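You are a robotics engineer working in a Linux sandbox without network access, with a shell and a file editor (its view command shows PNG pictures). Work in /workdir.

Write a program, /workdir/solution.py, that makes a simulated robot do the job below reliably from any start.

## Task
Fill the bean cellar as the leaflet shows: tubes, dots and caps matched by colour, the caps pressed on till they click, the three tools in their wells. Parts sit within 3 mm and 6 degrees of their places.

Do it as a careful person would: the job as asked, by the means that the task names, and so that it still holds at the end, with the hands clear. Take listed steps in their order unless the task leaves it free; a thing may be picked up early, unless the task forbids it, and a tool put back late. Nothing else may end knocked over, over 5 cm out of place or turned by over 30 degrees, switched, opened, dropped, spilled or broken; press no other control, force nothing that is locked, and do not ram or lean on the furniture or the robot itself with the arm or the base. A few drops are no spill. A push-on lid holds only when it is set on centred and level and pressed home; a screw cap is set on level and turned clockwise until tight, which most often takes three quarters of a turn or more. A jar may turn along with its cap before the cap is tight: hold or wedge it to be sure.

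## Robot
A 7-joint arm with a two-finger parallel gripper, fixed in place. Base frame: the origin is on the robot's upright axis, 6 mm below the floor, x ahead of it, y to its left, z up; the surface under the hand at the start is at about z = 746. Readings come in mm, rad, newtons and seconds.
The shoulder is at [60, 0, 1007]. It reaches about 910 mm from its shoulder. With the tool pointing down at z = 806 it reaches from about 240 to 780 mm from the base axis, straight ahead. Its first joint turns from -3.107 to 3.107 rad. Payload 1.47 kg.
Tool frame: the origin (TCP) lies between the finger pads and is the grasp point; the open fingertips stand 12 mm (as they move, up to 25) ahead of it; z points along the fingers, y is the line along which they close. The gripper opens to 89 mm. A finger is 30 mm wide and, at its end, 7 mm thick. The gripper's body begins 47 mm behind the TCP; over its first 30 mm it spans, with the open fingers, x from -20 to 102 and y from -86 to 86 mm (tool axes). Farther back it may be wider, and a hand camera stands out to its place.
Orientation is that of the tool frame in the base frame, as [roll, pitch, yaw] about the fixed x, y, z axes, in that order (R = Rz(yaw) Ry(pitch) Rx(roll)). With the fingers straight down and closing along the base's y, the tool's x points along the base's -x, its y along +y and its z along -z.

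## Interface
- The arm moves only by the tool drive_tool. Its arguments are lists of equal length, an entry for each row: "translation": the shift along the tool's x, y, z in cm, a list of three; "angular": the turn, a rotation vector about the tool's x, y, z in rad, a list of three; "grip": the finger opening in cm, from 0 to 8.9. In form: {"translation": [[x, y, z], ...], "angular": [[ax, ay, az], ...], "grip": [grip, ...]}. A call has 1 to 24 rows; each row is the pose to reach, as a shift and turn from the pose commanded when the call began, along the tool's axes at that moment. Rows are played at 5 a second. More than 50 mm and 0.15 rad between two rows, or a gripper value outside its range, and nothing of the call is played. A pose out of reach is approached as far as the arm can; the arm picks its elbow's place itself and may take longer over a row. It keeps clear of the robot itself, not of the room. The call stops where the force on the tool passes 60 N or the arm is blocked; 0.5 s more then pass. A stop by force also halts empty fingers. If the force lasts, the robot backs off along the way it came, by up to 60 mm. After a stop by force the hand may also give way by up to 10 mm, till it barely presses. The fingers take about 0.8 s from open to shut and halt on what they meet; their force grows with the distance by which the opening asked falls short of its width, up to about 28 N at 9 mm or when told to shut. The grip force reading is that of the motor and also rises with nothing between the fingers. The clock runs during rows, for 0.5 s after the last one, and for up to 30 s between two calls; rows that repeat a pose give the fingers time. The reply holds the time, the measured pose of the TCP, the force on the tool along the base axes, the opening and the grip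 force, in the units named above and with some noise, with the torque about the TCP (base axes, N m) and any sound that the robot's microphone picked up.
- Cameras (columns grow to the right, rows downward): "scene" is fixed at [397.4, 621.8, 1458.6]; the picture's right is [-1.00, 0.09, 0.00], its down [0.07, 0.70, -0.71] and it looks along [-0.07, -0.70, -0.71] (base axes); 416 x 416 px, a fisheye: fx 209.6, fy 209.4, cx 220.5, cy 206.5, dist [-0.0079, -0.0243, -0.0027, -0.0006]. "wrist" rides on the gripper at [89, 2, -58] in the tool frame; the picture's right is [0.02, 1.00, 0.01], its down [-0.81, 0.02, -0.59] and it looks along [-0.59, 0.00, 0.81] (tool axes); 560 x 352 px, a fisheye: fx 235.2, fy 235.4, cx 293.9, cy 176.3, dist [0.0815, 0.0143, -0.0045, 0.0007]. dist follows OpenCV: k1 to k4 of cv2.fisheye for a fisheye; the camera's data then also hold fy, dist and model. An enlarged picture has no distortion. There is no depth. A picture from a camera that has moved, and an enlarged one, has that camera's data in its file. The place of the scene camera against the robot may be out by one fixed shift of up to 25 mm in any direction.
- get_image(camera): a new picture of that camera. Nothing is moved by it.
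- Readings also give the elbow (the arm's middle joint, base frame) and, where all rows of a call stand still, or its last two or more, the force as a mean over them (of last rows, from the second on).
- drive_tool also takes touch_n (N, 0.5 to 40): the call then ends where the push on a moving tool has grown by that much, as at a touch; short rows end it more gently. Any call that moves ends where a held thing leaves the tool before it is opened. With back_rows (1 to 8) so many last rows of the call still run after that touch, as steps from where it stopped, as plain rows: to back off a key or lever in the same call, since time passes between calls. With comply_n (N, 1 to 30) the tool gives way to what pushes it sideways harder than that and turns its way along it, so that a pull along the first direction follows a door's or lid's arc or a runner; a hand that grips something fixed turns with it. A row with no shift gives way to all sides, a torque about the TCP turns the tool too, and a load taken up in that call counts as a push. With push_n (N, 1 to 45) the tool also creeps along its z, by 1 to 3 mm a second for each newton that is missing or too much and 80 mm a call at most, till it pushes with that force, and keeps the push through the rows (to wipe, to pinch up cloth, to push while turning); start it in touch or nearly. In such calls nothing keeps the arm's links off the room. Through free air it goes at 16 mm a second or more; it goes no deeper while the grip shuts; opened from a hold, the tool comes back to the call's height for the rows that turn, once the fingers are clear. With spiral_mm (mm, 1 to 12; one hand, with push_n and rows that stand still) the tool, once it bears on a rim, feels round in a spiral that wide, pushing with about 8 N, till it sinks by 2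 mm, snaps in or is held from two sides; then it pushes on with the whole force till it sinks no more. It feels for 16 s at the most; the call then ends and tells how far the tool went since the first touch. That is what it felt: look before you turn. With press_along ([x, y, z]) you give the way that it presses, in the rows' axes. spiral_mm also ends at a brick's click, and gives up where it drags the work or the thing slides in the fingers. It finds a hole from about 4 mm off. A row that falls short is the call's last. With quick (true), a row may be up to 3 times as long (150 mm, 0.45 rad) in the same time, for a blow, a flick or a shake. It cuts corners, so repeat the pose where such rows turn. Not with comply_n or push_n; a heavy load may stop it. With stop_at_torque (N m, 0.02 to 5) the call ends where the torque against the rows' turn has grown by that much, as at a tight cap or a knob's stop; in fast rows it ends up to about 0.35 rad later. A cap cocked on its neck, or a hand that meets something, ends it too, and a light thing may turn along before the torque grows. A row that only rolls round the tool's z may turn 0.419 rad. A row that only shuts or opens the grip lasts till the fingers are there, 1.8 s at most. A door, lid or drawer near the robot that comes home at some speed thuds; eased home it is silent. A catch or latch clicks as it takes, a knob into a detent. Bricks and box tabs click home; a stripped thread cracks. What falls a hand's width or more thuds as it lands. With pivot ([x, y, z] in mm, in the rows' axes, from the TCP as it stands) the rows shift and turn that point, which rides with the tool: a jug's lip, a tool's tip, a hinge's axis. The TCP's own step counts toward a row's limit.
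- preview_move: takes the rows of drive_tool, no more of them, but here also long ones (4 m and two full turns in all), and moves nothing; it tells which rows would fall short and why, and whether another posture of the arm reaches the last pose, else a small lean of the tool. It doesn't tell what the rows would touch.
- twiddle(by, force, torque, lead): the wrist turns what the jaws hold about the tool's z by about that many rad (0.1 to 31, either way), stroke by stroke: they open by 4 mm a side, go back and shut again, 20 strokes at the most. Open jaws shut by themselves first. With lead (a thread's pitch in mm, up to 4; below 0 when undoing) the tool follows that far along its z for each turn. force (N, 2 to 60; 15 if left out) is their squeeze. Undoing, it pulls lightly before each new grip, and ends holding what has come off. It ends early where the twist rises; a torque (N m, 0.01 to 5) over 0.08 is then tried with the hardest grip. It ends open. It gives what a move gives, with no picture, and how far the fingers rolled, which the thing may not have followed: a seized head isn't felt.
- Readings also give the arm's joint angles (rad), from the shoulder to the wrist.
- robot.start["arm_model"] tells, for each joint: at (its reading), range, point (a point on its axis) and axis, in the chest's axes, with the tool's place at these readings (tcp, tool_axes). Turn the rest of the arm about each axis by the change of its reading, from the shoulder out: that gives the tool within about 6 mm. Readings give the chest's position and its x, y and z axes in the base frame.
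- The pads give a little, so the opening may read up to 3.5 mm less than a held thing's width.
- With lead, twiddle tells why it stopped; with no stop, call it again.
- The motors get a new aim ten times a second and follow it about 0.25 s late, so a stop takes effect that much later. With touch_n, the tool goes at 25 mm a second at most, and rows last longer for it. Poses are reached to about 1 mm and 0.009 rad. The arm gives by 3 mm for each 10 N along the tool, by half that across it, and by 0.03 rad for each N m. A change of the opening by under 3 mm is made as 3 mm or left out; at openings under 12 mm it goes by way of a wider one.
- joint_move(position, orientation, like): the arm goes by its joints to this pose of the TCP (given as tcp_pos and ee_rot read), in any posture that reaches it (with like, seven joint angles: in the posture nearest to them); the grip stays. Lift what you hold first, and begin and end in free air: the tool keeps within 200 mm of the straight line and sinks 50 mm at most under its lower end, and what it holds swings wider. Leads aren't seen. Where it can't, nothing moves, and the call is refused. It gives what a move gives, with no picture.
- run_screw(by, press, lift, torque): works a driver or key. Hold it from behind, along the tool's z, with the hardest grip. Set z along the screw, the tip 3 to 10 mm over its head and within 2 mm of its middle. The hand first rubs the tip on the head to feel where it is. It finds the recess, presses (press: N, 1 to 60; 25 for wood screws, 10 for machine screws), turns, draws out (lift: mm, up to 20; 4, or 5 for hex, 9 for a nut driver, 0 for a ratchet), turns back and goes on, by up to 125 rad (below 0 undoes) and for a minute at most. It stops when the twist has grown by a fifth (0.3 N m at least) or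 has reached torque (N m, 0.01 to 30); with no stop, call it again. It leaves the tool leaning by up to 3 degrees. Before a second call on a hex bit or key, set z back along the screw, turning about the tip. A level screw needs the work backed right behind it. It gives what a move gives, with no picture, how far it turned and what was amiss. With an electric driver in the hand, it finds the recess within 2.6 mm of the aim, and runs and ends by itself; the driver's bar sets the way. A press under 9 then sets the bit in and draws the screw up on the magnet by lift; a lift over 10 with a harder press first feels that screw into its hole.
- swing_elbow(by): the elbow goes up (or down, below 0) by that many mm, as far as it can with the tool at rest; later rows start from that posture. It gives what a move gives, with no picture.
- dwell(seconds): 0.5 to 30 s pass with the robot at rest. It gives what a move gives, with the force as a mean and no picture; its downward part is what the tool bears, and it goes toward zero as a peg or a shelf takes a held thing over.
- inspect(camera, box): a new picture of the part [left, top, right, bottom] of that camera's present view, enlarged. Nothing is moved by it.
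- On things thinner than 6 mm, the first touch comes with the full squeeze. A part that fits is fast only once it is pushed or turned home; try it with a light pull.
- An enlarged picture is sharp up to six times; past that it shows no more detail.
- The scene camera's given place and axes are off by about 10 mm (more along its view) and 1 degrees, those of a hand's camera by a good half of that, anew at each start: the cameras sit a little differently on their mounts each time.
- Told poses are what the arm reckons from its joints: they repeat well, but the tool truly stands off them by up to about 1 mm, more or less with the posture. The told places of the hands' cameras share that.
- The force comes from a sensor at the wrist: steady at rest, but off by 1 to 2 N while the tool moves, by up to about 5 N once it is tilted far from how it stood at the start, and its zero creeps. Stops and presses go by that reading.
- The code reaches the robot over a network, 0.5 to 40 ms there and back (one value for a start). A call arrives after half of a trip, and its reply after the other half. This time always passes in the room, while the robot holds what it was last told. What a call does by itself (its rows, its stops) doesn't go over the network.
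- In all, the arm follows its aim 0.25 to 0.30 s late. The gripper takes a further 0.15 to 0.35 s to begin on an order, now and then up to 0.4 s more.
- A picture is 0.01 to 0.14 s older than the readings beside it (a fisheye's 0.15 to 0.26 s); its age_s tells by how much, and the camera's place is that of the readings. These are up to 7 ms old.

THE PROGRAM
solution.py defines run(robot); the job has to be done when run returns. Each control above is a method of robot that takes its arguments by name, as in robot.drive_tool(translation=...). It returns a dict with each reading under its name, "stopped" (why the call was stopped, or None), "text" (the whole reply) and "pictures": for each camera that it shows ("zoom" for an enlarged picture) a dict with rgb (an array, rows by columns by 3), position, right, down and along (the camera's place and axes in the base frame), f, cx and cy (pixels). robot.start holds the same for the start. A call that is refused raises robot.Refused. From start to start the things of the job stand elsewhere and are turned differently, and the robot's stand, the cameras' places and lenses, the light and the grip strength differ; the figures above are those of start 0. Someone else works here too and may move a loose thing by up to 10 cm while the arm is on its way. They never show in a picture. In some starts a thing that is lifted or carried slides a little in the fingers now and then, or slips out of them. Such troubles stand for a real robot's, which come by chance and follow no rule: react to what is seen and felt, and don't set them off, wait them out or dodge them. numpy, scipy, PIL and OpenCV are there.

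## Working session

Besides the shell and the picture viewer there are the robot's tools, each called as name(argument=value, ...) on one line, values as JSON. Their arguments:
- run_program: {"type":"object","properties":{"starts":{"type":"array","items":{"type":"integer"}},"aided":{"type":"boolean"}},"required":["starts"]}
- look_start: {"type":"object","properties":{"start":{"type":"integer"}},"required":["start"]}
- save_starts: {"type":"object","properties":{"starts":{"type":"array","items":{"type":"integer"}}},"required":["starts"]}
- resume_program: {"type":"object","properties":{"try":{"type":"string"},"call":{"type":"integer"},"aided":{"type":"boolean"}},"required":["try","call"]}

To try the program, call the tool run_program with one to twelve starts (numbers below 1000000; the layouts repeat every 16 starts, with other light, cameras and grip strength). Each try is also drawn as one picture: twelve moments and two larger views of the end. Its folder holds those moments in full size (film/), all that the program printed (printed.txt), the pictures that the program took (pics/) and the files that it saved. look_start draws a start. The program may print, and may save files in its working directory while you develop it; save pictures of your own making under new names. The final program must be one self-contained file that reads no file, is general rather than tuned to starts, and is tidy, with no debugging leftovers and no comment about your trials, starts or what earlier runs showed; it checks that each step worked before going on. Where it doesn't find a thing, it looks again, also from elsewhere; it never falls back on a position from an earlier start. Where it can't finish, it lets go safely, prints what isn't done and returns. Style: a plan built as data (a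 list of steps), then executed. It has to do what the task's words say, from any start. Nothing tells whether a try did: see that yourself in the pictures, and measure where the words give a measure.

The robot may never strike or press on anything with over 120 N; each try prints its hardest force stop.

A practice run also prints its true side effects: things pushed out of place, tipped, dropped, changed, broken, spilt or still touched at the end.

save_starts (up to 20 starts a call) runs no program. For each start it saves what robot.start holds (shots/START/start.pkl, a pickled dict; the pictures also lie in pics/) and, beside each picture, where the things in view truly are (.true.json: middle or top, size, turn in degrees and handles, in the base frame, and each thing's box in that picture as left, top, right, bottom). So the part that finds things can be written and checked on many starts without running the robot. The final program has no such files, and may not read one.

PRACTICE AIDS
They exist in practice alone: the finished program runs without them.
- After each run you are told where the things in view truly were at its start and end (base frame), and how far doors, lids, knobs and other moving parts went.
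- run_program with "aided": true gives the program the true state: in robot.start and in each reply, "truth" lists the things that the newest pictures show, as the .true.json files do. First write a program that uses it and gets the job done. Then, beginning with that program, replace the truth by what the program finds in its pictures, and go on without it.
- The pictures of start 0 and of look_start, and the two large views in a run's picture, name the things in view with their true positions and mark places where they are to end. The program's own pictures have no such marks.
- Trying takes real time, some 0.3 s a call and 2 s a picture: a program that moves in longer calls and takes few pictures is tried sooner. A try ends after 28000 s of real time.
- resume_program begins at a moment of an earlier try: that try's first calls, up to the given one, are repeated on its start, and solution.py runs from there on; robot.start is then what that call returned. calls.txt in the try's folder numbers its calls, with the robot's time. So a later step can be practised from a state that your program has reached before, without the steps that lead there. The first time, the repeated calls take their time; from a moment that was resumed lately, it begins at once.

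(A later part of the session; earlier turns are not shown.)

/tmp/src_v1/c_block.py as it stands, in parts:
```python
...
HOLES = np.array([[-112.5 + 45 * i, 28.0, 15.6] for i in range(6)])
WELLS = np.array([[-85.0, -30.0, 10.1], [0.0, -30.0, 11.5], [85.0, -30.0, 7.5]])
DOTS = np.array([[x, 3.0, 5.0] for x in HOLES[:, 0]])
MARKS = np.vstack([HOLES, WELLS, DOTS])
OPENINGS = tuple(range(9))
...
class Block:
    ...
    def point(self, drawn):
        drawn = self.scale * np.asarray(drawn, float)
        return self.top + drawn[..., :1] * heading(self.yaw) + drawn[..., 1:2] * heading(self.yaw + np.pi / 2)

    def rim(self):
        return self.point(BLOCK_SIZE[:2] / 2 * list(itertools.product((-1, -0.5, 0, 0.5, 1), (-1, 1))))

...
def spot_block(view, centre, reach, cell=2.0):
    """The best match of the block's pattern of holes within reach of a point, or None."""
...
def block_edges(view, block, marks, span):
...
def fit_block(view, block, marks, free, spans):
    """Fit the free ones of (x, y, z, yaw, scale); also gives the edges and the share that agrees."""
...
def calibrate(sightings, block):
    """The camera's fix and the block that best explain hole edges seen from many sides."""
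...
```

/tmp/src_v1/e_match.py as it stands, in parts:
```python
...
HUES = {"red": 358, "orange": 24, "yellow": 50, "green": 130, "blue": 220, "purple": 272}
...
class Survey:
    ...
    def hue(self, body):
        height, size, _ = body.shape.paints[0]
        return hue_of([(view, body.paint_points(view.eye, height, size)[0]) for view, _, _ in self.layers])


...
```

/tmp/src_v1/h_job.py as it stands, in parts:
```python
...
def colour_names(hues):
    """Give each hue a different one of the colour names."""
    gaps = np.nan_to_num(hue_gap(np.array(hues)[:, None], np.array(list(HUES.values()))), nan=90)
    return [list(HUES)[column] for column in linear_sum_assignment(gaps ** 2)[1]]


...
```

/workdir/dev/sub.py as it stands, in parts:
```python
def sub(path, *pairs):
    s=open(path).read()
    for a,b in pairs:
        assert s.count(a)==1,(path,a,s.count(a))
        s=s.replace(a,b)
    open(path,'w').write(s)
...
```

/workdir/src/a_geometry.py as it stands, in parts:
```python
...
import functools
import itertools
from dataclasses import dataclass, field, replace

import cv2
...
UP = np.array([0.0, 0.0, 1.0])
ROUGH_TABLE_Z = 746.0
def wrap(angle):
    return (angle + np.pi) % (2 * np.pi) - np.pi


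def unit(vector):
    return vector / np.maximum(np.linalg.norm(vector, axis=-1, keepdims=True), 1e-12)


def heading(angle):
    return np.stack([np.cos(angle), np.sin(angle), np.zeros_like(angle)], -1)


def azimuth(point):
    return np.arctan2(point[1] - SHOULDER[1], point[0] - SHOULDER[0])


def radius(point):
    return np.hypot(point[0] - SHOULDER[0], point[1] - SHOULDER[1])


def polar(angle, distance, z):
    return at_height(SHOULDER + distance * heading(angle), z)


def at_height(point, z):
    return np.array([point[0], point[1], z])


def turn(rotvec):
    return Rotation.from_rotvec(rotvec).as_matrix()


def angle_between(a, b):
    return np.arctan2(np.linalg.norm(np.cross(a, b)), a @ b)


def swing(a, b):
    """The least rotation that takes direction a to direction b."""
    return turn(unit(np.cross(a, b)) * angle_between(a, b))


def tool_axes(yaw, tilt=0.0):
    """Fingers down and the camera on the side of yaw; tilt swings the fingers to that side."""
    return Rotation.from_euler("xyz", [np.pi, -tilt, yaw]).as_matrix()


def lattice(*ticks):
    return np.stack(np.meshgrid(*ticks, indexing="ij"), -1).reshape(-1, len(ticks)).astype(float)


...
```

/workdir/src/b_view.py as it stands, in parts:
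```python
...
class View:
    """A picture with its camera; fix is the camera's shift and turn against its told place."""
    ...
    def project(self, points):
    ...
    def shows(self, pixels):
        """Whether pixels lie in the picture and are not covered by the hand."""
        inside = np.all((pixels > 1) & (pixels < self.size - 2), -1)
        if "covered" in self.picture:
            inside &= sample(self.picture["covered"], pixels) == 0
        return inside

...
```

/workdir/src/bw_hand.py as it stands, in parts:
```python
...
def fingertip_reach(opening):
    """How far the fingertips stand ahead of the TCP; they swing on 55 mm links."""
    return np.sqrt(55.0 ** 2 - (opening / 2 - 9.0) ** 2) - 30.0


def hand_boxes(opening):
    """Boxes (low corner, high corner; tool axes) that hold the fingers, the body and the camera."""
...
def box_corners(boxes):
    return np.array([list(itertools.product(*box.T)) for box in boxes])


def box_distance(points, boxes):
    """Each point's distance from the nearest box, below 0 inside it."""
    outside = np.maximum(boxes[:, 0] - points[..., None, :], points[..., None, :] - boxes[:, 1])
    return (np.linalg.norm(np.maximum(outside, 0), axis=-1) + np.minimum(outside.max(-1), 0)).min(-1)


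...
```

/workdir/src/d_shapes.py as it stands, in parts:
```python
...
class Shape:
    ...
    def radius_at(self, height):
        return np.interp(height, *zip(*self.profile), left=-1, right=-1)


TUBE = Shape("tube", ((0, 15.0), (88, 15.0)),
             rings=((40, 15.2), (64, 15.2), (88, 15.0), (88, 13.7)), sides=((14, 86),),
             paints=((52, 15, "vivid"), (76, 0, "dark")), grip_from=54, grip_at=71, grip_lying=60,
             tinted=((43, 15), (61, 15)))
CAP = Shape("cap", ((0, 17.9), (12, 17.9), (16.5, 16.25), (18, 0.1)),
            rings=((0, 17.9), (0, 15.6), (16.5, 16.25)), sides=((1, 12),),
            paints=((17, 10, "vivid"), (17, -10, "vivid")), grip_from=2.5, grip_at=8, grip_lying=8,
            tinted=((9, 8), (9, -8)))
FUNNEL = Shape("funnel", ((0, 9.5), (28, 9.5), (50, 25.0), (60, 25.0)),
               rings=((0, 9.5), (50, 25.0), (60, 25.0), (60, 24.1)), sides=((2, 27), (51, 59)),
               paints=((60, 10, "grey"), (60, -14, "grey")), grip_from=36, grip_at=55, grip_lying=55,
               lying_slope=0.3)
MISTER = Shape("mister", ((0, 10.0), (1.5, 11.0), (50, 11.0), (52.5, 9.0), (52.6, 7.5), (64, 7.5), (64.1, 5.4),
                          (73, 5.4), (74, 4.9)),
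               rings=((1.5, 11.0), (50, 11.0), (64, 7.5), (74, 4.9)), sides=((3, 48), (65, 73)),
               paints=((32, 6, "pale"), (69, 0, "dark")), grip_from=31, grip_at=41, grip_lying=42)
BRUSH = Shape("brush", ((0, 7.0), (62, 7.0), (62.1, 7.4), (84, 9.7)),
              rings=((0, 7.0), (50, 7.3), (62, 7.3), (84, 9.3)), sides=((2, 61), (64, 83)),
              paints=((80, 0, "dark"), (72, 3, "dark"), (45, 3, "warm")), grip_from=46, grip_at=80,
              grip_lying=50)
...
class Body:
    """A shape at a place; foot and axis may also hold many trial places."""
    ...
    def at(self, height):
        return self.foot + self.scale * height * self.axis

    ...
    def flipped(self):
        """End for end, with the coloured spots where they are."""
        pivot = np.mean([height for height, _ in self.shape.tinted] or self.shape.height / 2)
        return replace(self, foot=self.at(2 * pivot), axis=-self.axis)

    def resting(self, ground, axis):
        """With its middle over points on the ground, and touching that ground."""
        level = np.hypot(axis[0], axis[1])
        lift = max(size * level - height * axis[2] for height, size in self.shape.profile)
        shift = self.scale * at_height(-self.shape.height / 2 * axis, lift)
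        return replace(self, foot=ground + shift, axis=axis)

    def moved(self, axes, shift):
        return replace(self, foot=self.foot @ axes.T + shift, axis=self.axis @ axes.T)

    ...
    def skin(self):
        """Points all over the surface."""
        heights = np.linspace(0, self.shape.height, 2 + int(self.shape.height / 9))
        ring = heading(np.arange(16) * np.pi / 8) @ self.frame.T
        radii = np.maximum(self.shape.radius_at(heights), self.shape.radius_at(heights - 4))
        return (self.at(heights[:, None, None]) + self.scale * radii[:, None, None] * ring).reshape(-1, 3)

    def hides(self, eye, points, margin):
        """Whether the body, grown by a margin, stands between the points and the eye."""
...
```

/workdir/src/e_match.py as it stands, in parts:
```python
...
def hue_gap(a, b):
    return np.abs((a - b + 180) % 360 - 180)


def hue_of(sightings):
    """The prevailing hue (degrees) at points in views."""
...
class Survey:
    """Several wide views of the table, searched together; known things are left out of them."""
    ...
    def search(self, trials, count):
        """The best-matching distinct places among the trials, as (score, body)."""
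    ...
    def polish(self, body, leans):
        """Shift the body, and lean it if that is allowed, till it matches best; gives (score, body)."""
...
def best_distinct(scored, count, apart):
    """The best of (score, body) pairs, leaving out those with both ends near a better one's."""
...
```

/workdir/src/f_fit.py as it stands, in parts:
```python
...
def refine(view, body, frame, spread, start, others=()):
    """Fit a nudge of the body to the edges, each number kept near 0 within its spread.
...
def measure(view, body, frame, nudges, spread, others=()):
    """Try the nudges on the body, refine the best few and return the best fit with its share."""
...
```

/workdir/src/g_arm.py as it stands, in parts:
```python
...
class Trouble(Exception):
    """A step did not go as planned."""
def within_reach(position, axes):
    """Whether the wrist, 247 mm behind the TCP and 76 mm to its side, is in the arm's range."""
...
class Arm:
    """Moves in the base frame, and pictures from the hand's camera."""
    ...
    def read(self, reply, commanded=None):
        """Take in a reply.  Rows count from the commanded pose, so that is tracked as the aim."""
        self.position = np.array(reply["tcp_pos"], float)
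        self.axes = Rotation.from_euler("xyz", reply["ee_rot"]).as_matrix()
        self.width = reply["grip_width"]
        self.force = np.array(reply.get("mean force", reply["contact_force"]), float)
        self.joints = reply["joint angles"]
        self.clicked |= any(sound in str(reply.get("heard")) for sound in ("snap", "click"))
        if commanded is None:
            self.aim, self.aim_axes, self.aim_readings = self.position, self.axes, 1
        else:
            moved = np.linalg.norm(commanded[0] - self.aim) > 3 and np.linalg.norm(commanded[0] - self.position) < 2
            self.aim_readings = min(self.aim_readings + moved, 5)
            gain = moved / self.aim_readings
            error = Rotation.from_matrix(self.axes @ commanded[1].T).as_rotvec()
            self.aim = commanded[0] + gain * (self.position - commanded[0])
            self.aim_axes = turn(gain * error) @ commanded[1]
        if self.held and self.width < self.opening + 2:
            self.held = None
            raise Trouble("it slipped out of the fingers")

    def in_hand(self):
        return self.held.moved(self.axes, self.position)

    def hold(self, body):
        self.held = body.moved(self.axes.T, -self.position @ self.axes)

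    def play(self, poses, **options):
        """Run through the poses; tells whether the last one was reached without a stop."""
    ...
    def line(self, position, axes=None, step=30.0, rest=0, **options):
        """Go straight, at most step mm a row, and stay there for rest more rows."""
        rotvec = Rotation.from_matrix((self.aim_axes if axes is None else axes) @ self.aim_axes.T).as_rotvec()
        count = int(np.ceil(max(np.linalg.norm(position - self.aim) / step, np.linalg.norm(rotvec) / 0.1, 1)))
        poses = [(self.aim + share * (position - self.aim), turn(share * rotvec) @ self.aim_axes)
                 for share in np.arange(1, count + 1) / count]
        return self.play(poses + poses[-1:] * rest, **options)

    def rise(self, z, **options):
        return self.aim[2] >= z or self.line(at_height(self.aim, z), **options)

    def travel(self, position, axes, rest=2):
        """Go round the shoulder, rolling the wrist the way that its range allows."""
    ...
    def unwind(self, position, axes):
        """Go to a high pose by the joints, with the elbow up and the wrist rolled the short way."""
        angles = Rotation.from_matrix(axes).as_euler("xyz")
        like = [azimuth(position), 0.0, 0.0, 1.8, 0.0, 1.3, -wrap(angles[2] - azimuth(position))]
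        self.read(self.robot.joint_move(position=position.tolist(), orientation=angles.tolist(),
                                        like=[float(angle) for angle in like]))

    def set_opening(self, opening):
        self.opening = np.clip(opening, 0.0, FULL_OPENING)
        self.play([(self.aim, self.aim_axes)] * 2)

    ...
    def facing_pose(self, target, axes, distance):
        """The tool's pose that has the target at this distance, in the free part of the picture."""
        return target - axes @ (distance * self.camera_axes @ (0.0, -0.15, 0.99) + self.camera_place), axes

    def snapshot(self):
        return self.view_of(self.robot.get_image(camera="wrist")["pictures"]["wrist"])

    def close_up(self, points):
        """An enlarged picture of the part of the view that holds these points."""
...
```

```bash
cd /workdir && python3 - <<'EOF'
import sys; sys.path.insert(0,'dev')
from sub import *
sub('src/g_arm.py',('''        self.clicked |= any(sound in str(reply.get("heard")) for sound in ("snap", "click"))
''','''        self.clicked |= bool(re.search("heard:.*(snap|click)", reply["text"]))
'''),('reply.get("mean force", reply["contact_force"])','reply["contact_force"]'),
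('''    def rise(self, z, **options):
''','''    def feel_to(self, position, axes=None, rest=2):
        """Go straight and slowly to a pose, on a way that should be free."""
        self.line(position, axes, step=5.0, rest=rest, touch_n=5)
        if np.linalg.norm(self.position - position) > 3:
            raise Trouble("something was in the way")

    def rise(self, z, **options):
'''))
sub('src/a_geometry.py',("import itertools\n","import itertools\nimport re\n"))
import os; os.remove('src/h_job.py')
open('src/h_grasp.py','w').write('''# ---------------------------------------------------------------- grasps

LEAN_LIMIT = 0.3        # a part that leans less than this stands, upright or on its head
UPRIGHT_TILTS = (0.0, 0.1, -0.15, 0.2, 0.3, 0.4, 0.5, 0.6, 0.7)
LYING_TILTS = (-0.4, -0.25, 0.0, 0.3, 0.6, 0.8, 0.95)
INVERTED_TILTS = (1.0, 0.85, -0.4, -0.25)
ROLLS = np.arange(-2.4, 2.41, 0.15)


@dataclass(frozen=True, eq=False)
class Grasp:
    """How to take a part."""
    axes: np.ndarray    # of the tool
    offset: np.ndarray  # of the TCP from the part's foot
    width: float        # of the part between the pads
    opening: float      # of the fingers on their way to it
    cost: float

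    def held(self, body):
        """The part in the tool's axes."""
        return replace(body, foot=-self.offset @ self.axes, axis=body.axis @ self.axes)


def upright_grasp(body, yaw, tilt):
    axes = body.frame @ tool_axes(yaw, tilt)
    width = body.scale * body.shape.width
    tips = body.scale * body.shape.grip_from
    aside = np.clip((body.scale * body.shape.grip_at - tips) * np.sin(tilt), -8, 8)
    if body.shape is CAP:
        aside = np.clip(40 * tilt, -6, 6)
    tips += (15 - abs(aside)) * abs(np.sin(tilt))
    return axes, tips * body.axis - axes @ (-aside, 0.0, fingertip_reach(width)), width


def fallen_grasp(body, height, axes):
    """The pads' lower corners go past the axis at this height, as far as the ground allows."""
    width = 2 * body.scale * body.shape.radius_at(height + np.array([-4, 0, 4])).max()
    steep, aslant = -axes[2, 2], axes[2, 0]
    depth = body.at(height)[2] - body.skin()[:, 2].min() - 2.5
    bite = np.clip(depth / (steep + abs(aslant)), 3, 10)
    aside = (15 - bite) * np.clip(aslant / 0.25, -1, 1)
    return axes, body.at(height) - body.foot - axes @ (aside, 0.0, fingertip_reach(width) - bite), width


def grasps(body):
    """The ways to take a part as it stands or lies, the plainest first."""
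    bearing = azimuth(body.foot)
    if body.lean < LEAN_LIMIT:
        ways = [(upright_grasp(body, bearing + roll, tilt), abs(roll) + 30 * abs(tilt))
                for roll in ROLLS for tilt in UPRIGHT_TILTS]
    elif body.lean > np.pi - LEAN_LIMIT:
        height, frame = min(14, body.shape.height / 3), swing(UP, -body.axis)
        ways = [(fallen_grasp(body, height, frame @ tool_axes(bearing + roll, tilt)), 3 * abs(roll) + 8 * rank)
                for roll in ROLLS for rank, tilt in enumerate(INVERTED_TILTS)]
    else:
        along = np.arctan2(body.axis[1], body.axis[0])
        ways = [(fallen_grasp(body, body.shape.grip_lying, tool_axes(yaw, tilt)), 10 * abs(tilt))
                for yaw in (along, along + np.pi) for tilt in LYING_TILTS]
    return sorted((Grasp(axes, offset, width, width + 2 * gap, cost + 1.5 * (7 - gap))
                   for (axes, offset, width), cost in ways for gap in (7.0, 4.0)), key=lambda grasp: grasp.cost)


def upright_tilt(held):
    """The tool's tilt at which a held part stands upright."""
    return np.arctan2(held.axis[0], -held.axis[2])


class Surroundings:
    """What the hand has to keep clear of: the table with its boards, and points on things."""

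    def __init__(self, table_z, points):
        self.table_z, self.points = table_z, points

    def room(self, position, axes, opening):
        """The hand's least distance from anything, on its straight way down to a pose."""
        boxes = hand_boxes(opening)
        corners = box_corners(boxes) @ axes.T + position
        low, high = corners.min((0, 1)) - 10, corners.max((0, 1)) + 10
        near = self.points[np.all((self.points > low) & (self.points < high), 1)]
        local = (near - position - np.array([0, 15, 30, 50])[:, None, None] * UP) @ axes
        return box_distance(local, boxes).min(initial=corners[8:, :, 2].min() - self.table_z - 5)

    def cost(self, position, axes, opening):
        """How awkward a pose is; endless where it is out of reach or the hand would hit something."""
        if not all(within_reach(at_height(position, z), axes) for z in (position[2], self.table_z + CARRY_HEIGHT)):
            return np.inf
        room = self.room(position, axes, opening)
        return 5 * max(0, 4 - room) + max(0, 10 - room) if room > -4 else np.inf


''')
open('src/i_job.py','w').write('''# ---------------------------------------------------------------- the plan


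@dataclass(frozen=True)
class Step:
    """Put one part in its place: by the dot of its colour, or in a well."""
    shape: Shape
    colour: str = None
    well: int = None

    def __str__(self):
        return f"{self.colour} {self.shape.name}" if self.colour else self.shape.name


PLAN = ([Step(TUBE, colour) for colour in HUES] + [Step(CAP, colour) for colour in HUES]
        + [Step(FUNNEL, well=0), Step(MISTER, well=1), Step(BRUSH, well=2)])
MAX_ATTEMPTS = 8

WELL_DEPTH = 28.0       # at scale 1, as the next two
CAP_OVERLAP = 12.0
RESTING_HEIGHTS = (0.0, 5.0, 12.0, 16.0, 40.0)  # table, a board's well, the block's well, board, block
CLEAR_HEIGHT = 122.0    # over the table; no part reaches this high
CARRY_HEIGHT = 230.0    # of the TCP, as the next
SURVEY_HEIGHT = 315.0
SURVEY_POSES = ((-0.8, 440), (-0.5, 600), (-0.25, 440), (0.0, 560), (0.3, 440), (0.55, 600), (0.85, 440))
DOWNWARD_TILT = 0.57    # of the tool, for the camera to look down
PRESS_FORCE = 47.0


# ---------------------------------------------------------------- knowing where things are


class Scene:
    """What is known of the table, and the looks that keep it up to date."""

    def __init__(self, arm):
        self.arm = arm
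        self.block = None
        self.holes = {}     # colour -> its hole in the block's drawing
        self.bodies = {}    # step -> its part, where that is known to stand
        self.hues = {step: HUES.get(step.colour) for step in PLAN}

    def height(self, over_table):
        return (self.block.table_z if self.block else ROUGH_TABLE_Z) + over_table

    def others(self, *steps):
        return [body for step, body in self.bodies.items() if step not in steps]

    def hiders(self, *steps):
        return self.others(*steps) + ([self.arm.in_hand()] if self.arm.held else [])

    def surroundings(self, *steps):
        top = self.block.point(lattice(np.linspace(-140, 140, 36), np.linspace(-57.5, 57.5, 12)))
        return Surroundings(self.height(0), np.vstack([top] + [body.skin() for body in self.others(*steps)]))

    def seat(self, step):
        """The part of a step as it is to end."""
        scale = self.block.scale
        foot = self.block.point(self.holes[step.colour] if step.colour else WELLS[step.well])
        lift = TUBE.height - CAP_OVERLAP if step.shape is CAP else 0.0
        return Body(step.shape, scale, foot + scale * (lift - WELL_DEPTH) * UP, hue=self.hues[step])

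    def seated(self, step):
        body = self.bodies.get(step)
        return bool(body and body.lean < 0.1 and np.linalg.norm(body.middle - self.seat(step).middle) < 3)

    # -- getting about

    def go(self, position, axes):
        """Travel at height; the arm's posture is set anew where it has wound itself up."""
        arm = self.arm
        arm.rise(self.height(CARRY_HEIGHT))
        if abs(arm.joints[2]) > (2.2 if arm.held else 1.3) or not arm.travel(position, axes):
            arm.rise(self.height(SURVEY_HEIGHT))
            arm.unwind(polar(azimuth(position), 480, self.height(SURVEY_HEIGHT)), axes)
            if not arm.travel(position, axes):
                raise Trouble("the arm did not get there")

    def go_over(self, position, axes):
        """Travel above everything and come down to a pose that is clear of it all."""
        self.go(at_height(position, max(self.height(CARRY_HEIGHT), position[2])), axes)
        if self.arm.aim[2] > position[2] + 3 and not self.arm.line(position, rest=2):
            raise Trouble("the way down was blocked")

    def face(self, point, distance):
        """Turn the camera on a point, from above where the arm reaches that far."""
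        for tilt in (DOWNWARD_TILT, 0.3, 0.8, 1.0, 0.0, 1.2):
            pose = self.arm.facing_pose(point, tool_axes(azimuth(point), tilt), distance)
            if within_reach(*pose) and radius(pose[0]) < 680:
                return self.go_over(*pose)
        raise Trouble("it is out of sight")

    # -- the block

    def find_block(self):
        arm = self.arm
        bearing = azimuth(arm.position)
        block = spot_block(View(arm.lens), at_height(arm.position, self.height(40)), 560)
        arm.rise(self.height(330))
        arm.unwind(polar(bearing, 460, self.height(340)), tool_axes(bearing, 0.3))
        bearings = sorted(np.arange(-1.8, 1.9, 0.45), key=lambda angle: abs(angle - bearing))
        while True:
            if block:
                self.face(block.top, 300)
                view = arm.close_up(block.rim())
                block = spot_block(view, block.top, 220)
                if block and fit_block(view, block, OPENINGS, (0, 1, 3, 4), (4, 2))[2] > 0.6:
                    return block, view
            if not bearings:
                raise Trouble("the block was not found")
            bearing = bearings.pop(0)
            self.go(polar(bearing, 480, self.height(340)), tool_axes(bearing, DOWNWARD_TILT))
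            block = spot_block(arm.snapshot(), at_height(arm.position, self.height(40)), 450)

    def study_block(self):
        """Look at the block from many sides, which also tells how the camera sits on the hand."""
        arm = self.arm
        block, view = self.find_block()
        views = [view]
        for roll, tilt, distance, along in ((1.4, 0.0, 280, -30), (2.4, 0.0, 190, 50), (0.5, 0.0, 190, -50),
                                            (-1.0, 0.0, 190, 50), (-2.4, 0.0, 190, -50), (-1.4, 0.5, 300, 0)):
            axes = tool_axes(azimuth(block.top) + roll, tilt)
            pose = arm.facing_pose(block.point((along, 0)), axes, distance)
            if within_reach(*pose) and arm.travel(*pose):
                views.append(arm.close_up(block.rim()))
        sightings = []
        for view in views:
            seen = spot_block(view, block.top, 220)
            if seen:
                sightings.append((view.picture, fit_block(view, seen, OPENINGS, (0, 1, 3, 4), (4, 2))[1]))
        fix, block, _ = calibrate(sightings, block)
        sightings = [(v.picture, block_edges(View(v.picture, fix), block, OPENINGS, 1.5)) for v in views]
        fix, block, misfit = calibrate(sightings, block)
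        if misfit > 1.0 or len(views) < 4:
            raise Trouble("the views of the block do not agree")
        arm.fix, self.block = fix, block
        views = [View(view.picture, fix) for view in views]
        hues = [hue_of([(view, block.point(dot[None])) for view in views]) for dot in DOTS]
        self.holes = dict(zip(colour_names(hues), HOLES))

    def shift_block(self, block):
        """Note the block's new place; what sits in it has gone along."""
        axes = turn((block.yaw - self.block.yaw) * UP)
        for step in filter(self.seated, PLAN):
            self.bodies[step] = self.bodies[step].moved(axes, block.top - axes @ self.block.top)
        self.block = block

    def follow_block(self, view, guess=None):
        """Measure the block anew by the dots and holes that show; tells whether that worked."""
        guess, hiders = guess or self.block, self.hiders()
        marks = [i for i, mark in enumerate(guess.point(MARKS)[:, None])
                 if view.shows(view.project(mark))[0] and not any(b.hides(view.eye, mark, 3.0)[0] for b in hiders)]
        if len(marks) < 2:
            return False
        free = (0, 1, 3) if np.ptp(MARKS[marks, 0]) > 120 else (0, 1)
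        block, _, share = fit_block(view, guess, marks, free, (4, 2, 1.2))
        if share > 0.6:
            self.shift_block(block)
        return share > 0.6

    def refind_block(self):
        for distance in (330, 400):
            self.face(self.block.top, distance)
            if self.follow_block(self.arm.close_up(self.block.rim())):
                return
            guess = spot_block(self.arm.snapshot(), self.block.top, 300)
            if guess and self.follow_block(self.arm.close_up(guess.rim()), replace(guess, scale=self.block.scale)):
                return
        raise Trouble("the block is not where it was")

    # -- the parts

    def scan(self, stations, height):
        """A survey from (bearing, distance) stations."""
        views = []
        for bearing, distance in stations:
            self.go(polar(bearing, np.clip(distance, 340, 620), self.height(height)), tool_axes(bearing, DOWNWARD_TILT))
            views.append(self.arm.snapshot())
        return Survey(views, self.others())

    def scan_table(self, aside=0.0):
        """A survey of all that is within reach, and points on the table there."""
        middle = azimuth(self.block.top)
        ground = lattice(np.arange(-900, 1000, 5), np.arange(-900, 900, 5), [self.height(0)])
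        inside = (np.abs(radius(ground.T) - 560) < 320) & (np.abs(wrap(azimuth(ground.T) - middle)) < 1.3)
        stations = [(middle + (1 + aside) * offset + aside, distance) for offset, distance in SURVEY_POSES]
        return self.scan(stations, SURVEY_HEIGHT), ground[inside]

    def scan_round(self, point):
        """A closer survey round a point, and points on the table there."""
        bearing, distance = azimuth(point), np.clip(radius(point) - 40, 400, 600)
        stations = [(bearing + aside / distance, distance + out) for aside, out in ((-120, 20), (0, -90), (120, 20))]
        offsets = lattice(np.arange(-200, 201, 5), np.arange(-200, 201, 5), [0])
        ground = at_height(point, self.height(0)) + offsets[np.linalg.norm(offsets, axis=1) < 200]
        return self.scan(stations, CARRY_HEIGHT), ground

    def survey(self):
        survey, ground = self.scan_table()
        for shape in (CAP, FUNNEL, TUBE, MISTER, BRUSH):
            steps = [step for step in PLAN if step.shape is shape]
            trials = Body(shape, self.block.scale, ground + (16 if shape is CAP else 2.5) * UP)
            polished = [survey.polish(body, False) for _, body in survey.search(trials, len(steps) + 2)]
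            found = [body for _, body in best_distinct(polished, len(steps), 20)]
            if shape.tinted and found:
                found = [replace(body, hue=survey.hue(body)) for body in found]
                steps = [Step(shape, colour) for colour in colour_names([body.hue for body in found])]
            for step, body in zip(steps, found):
                if not step.colour or hue_gap(body.hue, HUES[step.colour]) < 25:
                    self.bodies[step], self.hues[step] = body, body.hue

    def examine(self, step, guesses, view=None):
        """Measure a part close up, near one of the guesses; tells whether it is there."""
        view = view or self.arm.close_up(np.vstack([guess.skin() for guess in guesses]))
        hiders = self.hiders(step)
        body, match = max((locate(view, guess, hiders) for guess in guesses), key=lambda fit: fit[1])
        if match < 0.5:
            self.bodies.pop(step, None)
            return False
        levels = [self.height(body.scale * height) for height in RESTING_HEIGHTS] + [self.seat(step).foot[2]]
        level = min(levels, key=lambda z: abs(z - body.foot[2]))
        stands = body.lean < 0.04 and abs(level - body.foot[2]) < 3
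        self.bodies[step] = stand(view, body, level, hiders) if stands else body
        return True

    def sight(self, step):
        if not self.examine(step, [self.bodies[step]]):
            raise Trouble("it is no longer where it was")
        return self.bodies[step]

    def candidates(self, step, survey, ground):
        """Where a stray part may be, standing, lying or leaning; the likeliest first."""
        model = self.seat(step)
        slope = step.shape.lying_slope
        axes = [UP, -UP, *(np.cos(slope) * heading(np.arange(24) * np.pi / 12) + np.sin(slope) * UP)]
        found = []
        for axis, level in itertools.product(axes, (0, 16, 40)):
            found += survey.search(model.resting(ground + model.scale * level * UP, axis), 2)
        found += survey.search(replace(model, foot=np.array([self.seat(other).foot for other in PLAN])), 1)
        polished = [survey.polish(body, True) for _, body in best_distinct(found, 16, 14)]
        return [body for score, body in best_distinct(polished, 3, 20) if score > 0.1]

    def seek(self, step):
        """Look for a stray part: first round the hand, then all over the table."""
        self.arm.rise(self.height(CARRY_HEIGHT))
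        for scan in (lambda: self.scan_round(self.arm.position), self.scan_table, lambda: self.scan_table(0.15)):
            for body in self.candidates(step, *scan()):
                self.face(body.middle, 250)
                if self.examine(step, [body, body.flipped()]):
                    return
        raise Trouble("it was not found")


# ---------------------------------------------------------------- doing the job


class Job:
    def __init__(self, robot):
        self.arm = Arm(robot)
        self.scene = Scene(self.arm)
        self.done = []
        self.origin = None  # the pose at which the held part was taken
        self.failed = collections.defaultdict(list)  # step -> poses at which taking it failed

    # -- taking a part

    def choose_pose(self, step, point, held_point, tilt, opening):
        """The cost and the tool's axes of the best way to bring a point of the held part to a point."""
        surroundings = self.scene.surroundings(step, Step(TUBE, step.colour))
        options = []
        for yaw in self.scene.block.yaw + np.arange(12) * np.pi / 6:
            axes = tool_axes(yaw, tilt)
            position = point - axes @ held_point
            roll = abs(wrap(yaw - azimuth(position)))
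            options.append((surroundings.cost(position, axes, opening) + roll + 4 * max(0, roll - 2.2), axes))
        return min(options, key=lambda option: option[0])

    def choose_grasp(self, step):
        body, seat, surroundings = self.scene.bodies[step], self.scene.seat(step), self.scene.surroundings(step)
        placing, best, best_cost = {}, None, np.inf
        for grasp in grasps(body):
            if grasp.cost + min(placing.values(), default=0) >= best_cost:
                break
            held, position = grasp.held(body), body.foot + grasp.offset
            tilt = round(upright_tilt(held), 2)
            if tilt not in placing:
                if body.lean > np.pi - LEAN_LIMIT:
                    placing[tilt] = 0.0
                elif -1.0 < tilt < 1.35:
                    placing[tilt] = min(self.choose_pose(step, seat.foot, held.foot, tilt, grasp.width + 10)[0], 150)
                else:
                    placing[tilt] = 200.0
            repeats = sum(np.linalg.norm(place - position) < 25 and axes[:, 0] @ grasp.axes[:, 0] > 0.8
                          for place, axes in self.failed[step])
            cost = grasp.cost + placing[tilt] + surroundings.cost(position, grasp.axes, grasp.opening) + 25 * repeats
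            if cost < best_cost:
                best, best_cost = grasp, cost
        if best is None:
            raise Trouble("there is no way to take it")
        return best

    def reach_for(self, step, grasp):
        """Bring the open fingers round a part, looking at it on the way and once more there."""
        arm, scene = self.arm, self.scene
        body = scene.bodies[step]
        position = body.foot + grasp.offset
        lowest = (box_corners(hand_boxes(grasp.opening)) @ grasp.axes.T + position)[..., 2].min()
        near = body.skin()[:, 2].max() + 12 - lowest
        far = max(scene.height(CLEAR_HEIGHT) - lowest, near)
        arm.rise(scene.height(CARRY_HEIGHT))
        arm.opening = grasp.opening
        scene.go_over(position + far * UP, grasp.axes)
        arm.feel_to(scene.sight(step).foot + grasp.offset + near * UP)
        body = scene.sight(step) if far > near + 30 else scene.bodies[step]
        arm.feel_to(body.foot + grasp.offset)
        if np.linalg.norm(scene.sight(step).middle - body.middle) > 3.5:
            raise Trouble("it has shifted")

    def take(self, step):
        arm, scene = self.arm, self.scene
        grasp = self.choose_grasp(step)
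        self.failed[step].append((scene.bodies[step].foot + grasp.offset, grasp.axes))
        self.reach_for(step, grasp)
        body = scene.bodies.pop(step)
        arm.set_opening(grasp.width - 12)
        if abs(arm.width - grasp.width + 1) > 4:
            arm.set_opening(grasp.opening)
            raise Trouble("the fingers did not close on it")
        self.origin = (arm.position, arm.axes)
        arm.hold(body)
        arm.held = replace(arm.held, foot=arm.held.foot * (1, 0, 1), axis=unit(arm.held.axis * (1, 0, 1)))
        arm.line(arm.aim + 20 * UP, step=7.0)

    def gauge_held(self, view):
        """Measure how the part sits in the fingers, where it may have slid or swivelled."""
        arm, body = self.arm, self.arm.in_hand()
        across = unit(np.cross(body.axis, arm.axes[:, 1]))
        frame = np.column_stack([across, np.cross(body.axis, across), body.axis])
        kept, kept_match = refine(view, body, frame, np.array([0.5, 0.5, 0.15, 1.0, 1.5]), np.full(5, 0.01))
        nudges = lattice(np.arange(-9, 9.1, 1.5), [0], np.arange(-21, 9.1, 1.5), [0], np.arange(-24, 24.1, 2))
        slid, slid_match = measure(view, body, frame, nudges, np.array([5, 0.5, 10, 1.0, 10]))
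        if max(kept_match, slid_match) < 0.35:
            raise Trouble("it does not show in the fingers")
        arm.hold(slid if slid_match > kept_match + 0.06 else kept)

    # -- setting a part down

    def pose_for(self, foot, axes):
        """The pose near these axes at which the held part stands upright on a point."""
        axes = swing(axes @ self.arm.held.axis, UP) @ axes
        return foot - axes @ self.arm.held.foot, axes

    def mouth(self, step):
        """Where the part's foot is as it starts to go in or on."""
        if step.shape is CAP:
            return self.scene.bodies[Step(TUBE, step.colour)].at(TUBE.height)
        return self.scene.seat(step).at(WELL_DEPTH)

    def depth(self, step):
        return self.mouth(step)[2] - self.arm.in_hand().foot[2]

    def carry(self, step):
        """Bring the part upright to just over its place."""
        arm, scene = self.arm, self.scene
        for _ in range(3):
            tilt = upright_tilt(arm.held)
            cost, axes = self.choose_pose(step, scene.seat(step).foot, arm.held.foot, tilt, arm.width + 10)
            if not np.isfinite(cost):
                raise Trouble("there is no room for the hand at its place")
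            position, axes = self.pose_for(self.mouth(step), axes)
            scene.go(at_height(position, scene.height(CARRY_HEIGHT)), axes)
            self.gauge_held(arm.close_up(arm.in_hand().skin()))
            if tilt > -0.35 and not scene.follow_block(arm.close_up(scene.block.rim())):
                scene.refind_block()
                scene.go(at_height(self.pose_for(self.mouth(step), axes)[0], scene.height(CARRY_HEIGHT)), axes)
            if abs(upright_tilt(arm.held) - tilt) < 0.1:
                break
        arm.line(*self.pose_for(at_height(self.mouth(step), scene.height(CLEAR_HEIGHT + 8)), axes))
        arm.feel_to(*self.pose_for(self.mouth(step) + 8 * UP, axes))

    def line_up(self, step):
        """Measure the part and its place in one picture."""
        arm, scene = self.arm, self.scene
        around = at_height(self.mouth(step), scene.block.top[2]) + 55 * heading(np.arange(8) * np.pi / 4)
        view = arm.close_up(np.vstack([arm.in_hand().skin(), around]))
        self.gauge_held(view)
        if step.shape is not CAP:
            scene.follow_block(view)
            return
        tube = Step(TUBE, step.colour)
        if not (scene.examine(tube, [scene.seat(tube)], view) and scene.seated(tube)):
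            self.done.remove(tube)
            raise Trouble("its tube is not in place")

    def enter(self, step):
        """Tap at the mouth, and in a small ring round it, till the part goes in."""
        arm = self.arm
        offsets = [np.zeros(3)] * 2 + list(0.8 * heading(np.arange(6) * np.pi / 3))
        for count, offset in enumerate(offsets):
            if count < 2:
                self.line_up(step)
            arm.line(*self.pose_for(self.mouth(step) + offset + 2 * UP, arm.aim_axes))
            arm.line(arm.aim - 7 * UP, step=0.8, touch_n=2.5)
            if self.depth(step) > 3:
                return
            arm.line(arm.aim + 2.5 * UP, rest=2)
        arm.line(*self.pose_for(self.mouth(step), arm.aim_axes))
        arm.play([(arm.aim, arm.aim_axes)] * 3, push_n=8, spiral_mm=4, press_along=(-UP @ arm.aim_axes).tolist())
        if self.depth(step) < 3:
            raise Trouble("it did not go in")

    def let_go(self):
        """Open the fingers a little and lift them clear."""
        arm = self.arm
        top = arm.in_hand().skin()[:, 2].max()
        arm.held = None
        arm.set_opening(arm.width + 10)
        arm.rise(max(top + 55, self.scene.height(160)), step=15.0, rest=2)

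    def place(self, step):
        arm, scene = self.arm, self.scene
        self.carry(step)
        self.enter(step)
        rest = arm.in_hand().foot[2] - scene.seat(step).foot[2]
        arm.line(arm.aim - (rest + 6) * UP, step=1.5, touch_n=8 if step.shape is CAP else 4)
        self.let_go()
        scene.examine(step, [scene.seat(step)])

    def set_down(self, position, axes):
        """Lower the held part from over a pose till it bears on something, and leave it there."""
        arm, scene = self.arm, self.scene
        scene.go(at_height(position, scene.height(CARRY_HEIGHT)), axes)
        if arm.line(position + 8 * UP, step=5.0, touch_n=3):
            arm.line(position - 25 * UP, step=1.0, touch_n=2)
        self.let_go()

    def lay_down(self, step):
        """Put a part that stood on its head on its side, from where it can be taken the right way."""
        held = self.arm.held
        ground = held.moved(self.origin[1], self.origin[0]).at(held.shape.height)
        slope = held.shape.lying_slope
        middle = held.resting(ground, np.array([np.cos(slope), 0, np.sin(slope)])).middle
        tilt = upright_tilt(held) - np.sign(upright_tilt(held)) * (np.pi / 2 - slope / 2)
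        _, axes = self.choose_pose(step, middle, held.middle, tilt, self.arm.width + 10)
        self.set_down(middle - axes @ held.middle, axes)

    def press(self, step):
        """Press a cap with the shut fingers, harder and harder till it clicks."""
        arm = self.arm
        top = self.scene.bodies[step].at(CAP.height) + fingertip_reach(0.0) * UP
        axes = swing(arm.aim_axes[:, 2], -UP) @ arm.aim_axes
        if np.linalg.norm(arm.position - top) > 60 or angle_between(arm.axes[:, 2], -UP) > 0.3:
            axes = tool_axes(azimuth(top))
            self.scene.go_over(top + 30 * UP, axes)
        arm.line(top + 15 * UP, axes)
        arm.set_opening(0.0)
        if arm.line(top - 8 * UP, step=2.0, touch_n=4):
            raise Trouble("the fingers did not meet the cap")
        spot = arm.position
        while not arm.clicked and arm.force[2] < PRESS_FORCE and spot[2] - arm.aim[2] < 45:
            easing = at_height(spot - arm.position + 0.3 * arm.force, 0.0)
            if not arm.line(arm.aim + easing - (5 if arm.force[2] < 36 else 2.5) * UP, step=2.5):
                break
        arm.rise(top[2] + 40, rest=2)
        if not arm.clicked:
            raise Trouble("it did not click")

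    # -- the steps

    def perform(self, step):
        """One attempt at a step, from wherever its part now is."""
        arm, scene = self.arm, self.scene
        if not arm.held and step not in scene.bodies:
            scene.seek(step)
        if not arm.held and not scene.seated(step):
            self.take(step)
            arm.clicked = False
        if arm.held and abs(upright_tilt(arm.held)) > np.pi / 2:
            self.lay_down(step)
            return
        if arm.held:
            self.place(step)
        if not scene.seated(step):
            raise Trouble("it does not sit in its place")
        if step.shape is CAP and not arm.clicked:
            self.press(step)
        self.done.append(step)

    def remaining(self):
        return [step for step in PLAN if step not in self.done]

    def work(self):
        attempts = collections.Counter()
        while self.remaining():
            step = self.remaining()[0]
            attempts[step] += 1
            if attempts[step] > MAX_ATTEMPTS:
                return
            try:
                if not self.scene.block:
                    self.scene.study_block()
                    self.scene.survey()
                if self.arm.held and (self.arm.held.shape is not step.shape or attempts[step] % 3 == 0):
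                    self.set_down(*self.origin)
                self.perform(step)
            except (Trouble, self.arm.robot.Refused) as trouble:
                print(f"{step}, attempt {attempts[step]}: {trouble}")

    def withdraw(self):
        """Put down what is still held and lift the hand clear."""
        try:
            if self.arm.held:
                self.set_down(*self.origin)
            self.arm.rise(self.scene.height(CARRY_HEIGHT + 40))
        except (Trouble, self.arm.robot.Refused) as trouble:
            print(f"While withdrawing: {trouble}")


def run(robot):
    job = Job(robot)
    job.work()
    job.withdraw()
    left = job.remaining()
    print("Not done: " + ", ".join(map(str, left)) if left else "The bean cellar is filled.")
''')
s=open('src/f_fit.py').read()
s+='''def locate(view, guess, others):
    """Measure a part that is within a few mm of the guess, and upright if the guess is."""
    if guess.lean < 0.02:
        ticks = np.arange(-6, 6.1, 1.5)
        nudges, lean = lattice(ticks, ticks, (-4, 0, 4), [0], [0]), 0.3
    else:
        ticks = np.arange(-4.5, 4.6, 1.5)
        nudges, lean = lattice(ticks, ticks, ticks, (-5, 0, 5), (-5, 0, 5)), 10
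    return measure(view, guess, guess.frame, nudges, np.array([10, 10, 10, lean, lean]), others)


def stand(view, body, z, others):
    """The body measured again, given that it stands upright at this height."""
    sight = body.middle - view.eye
    guess = replace(body, foot=at_height(body.middle + sight * (z - body.foot[2]) / min(sight[2], -50), z), axis=UP)
    return refine(view, guess, np.eye(3), np.array([10, 10, 0.05, 0.1, 0.1]), np.full(5, 0.01), others)[0]


'''
open('src/f_fit.py','w').write(s)
EOF
python3 - <<'EOF'
import numpy as np
from scipy.spatial.transform import Rotation
a=Rotation.from_euler("xyz",[np.pi,-0.5,0]).as_matrix(); print(a.round(2))
EOF
```

```text
[[ 0.88 -0.    0.48]
 [ 0.   -1.   -0.  ]
 [ 0.48  0.   -0.88]]
```

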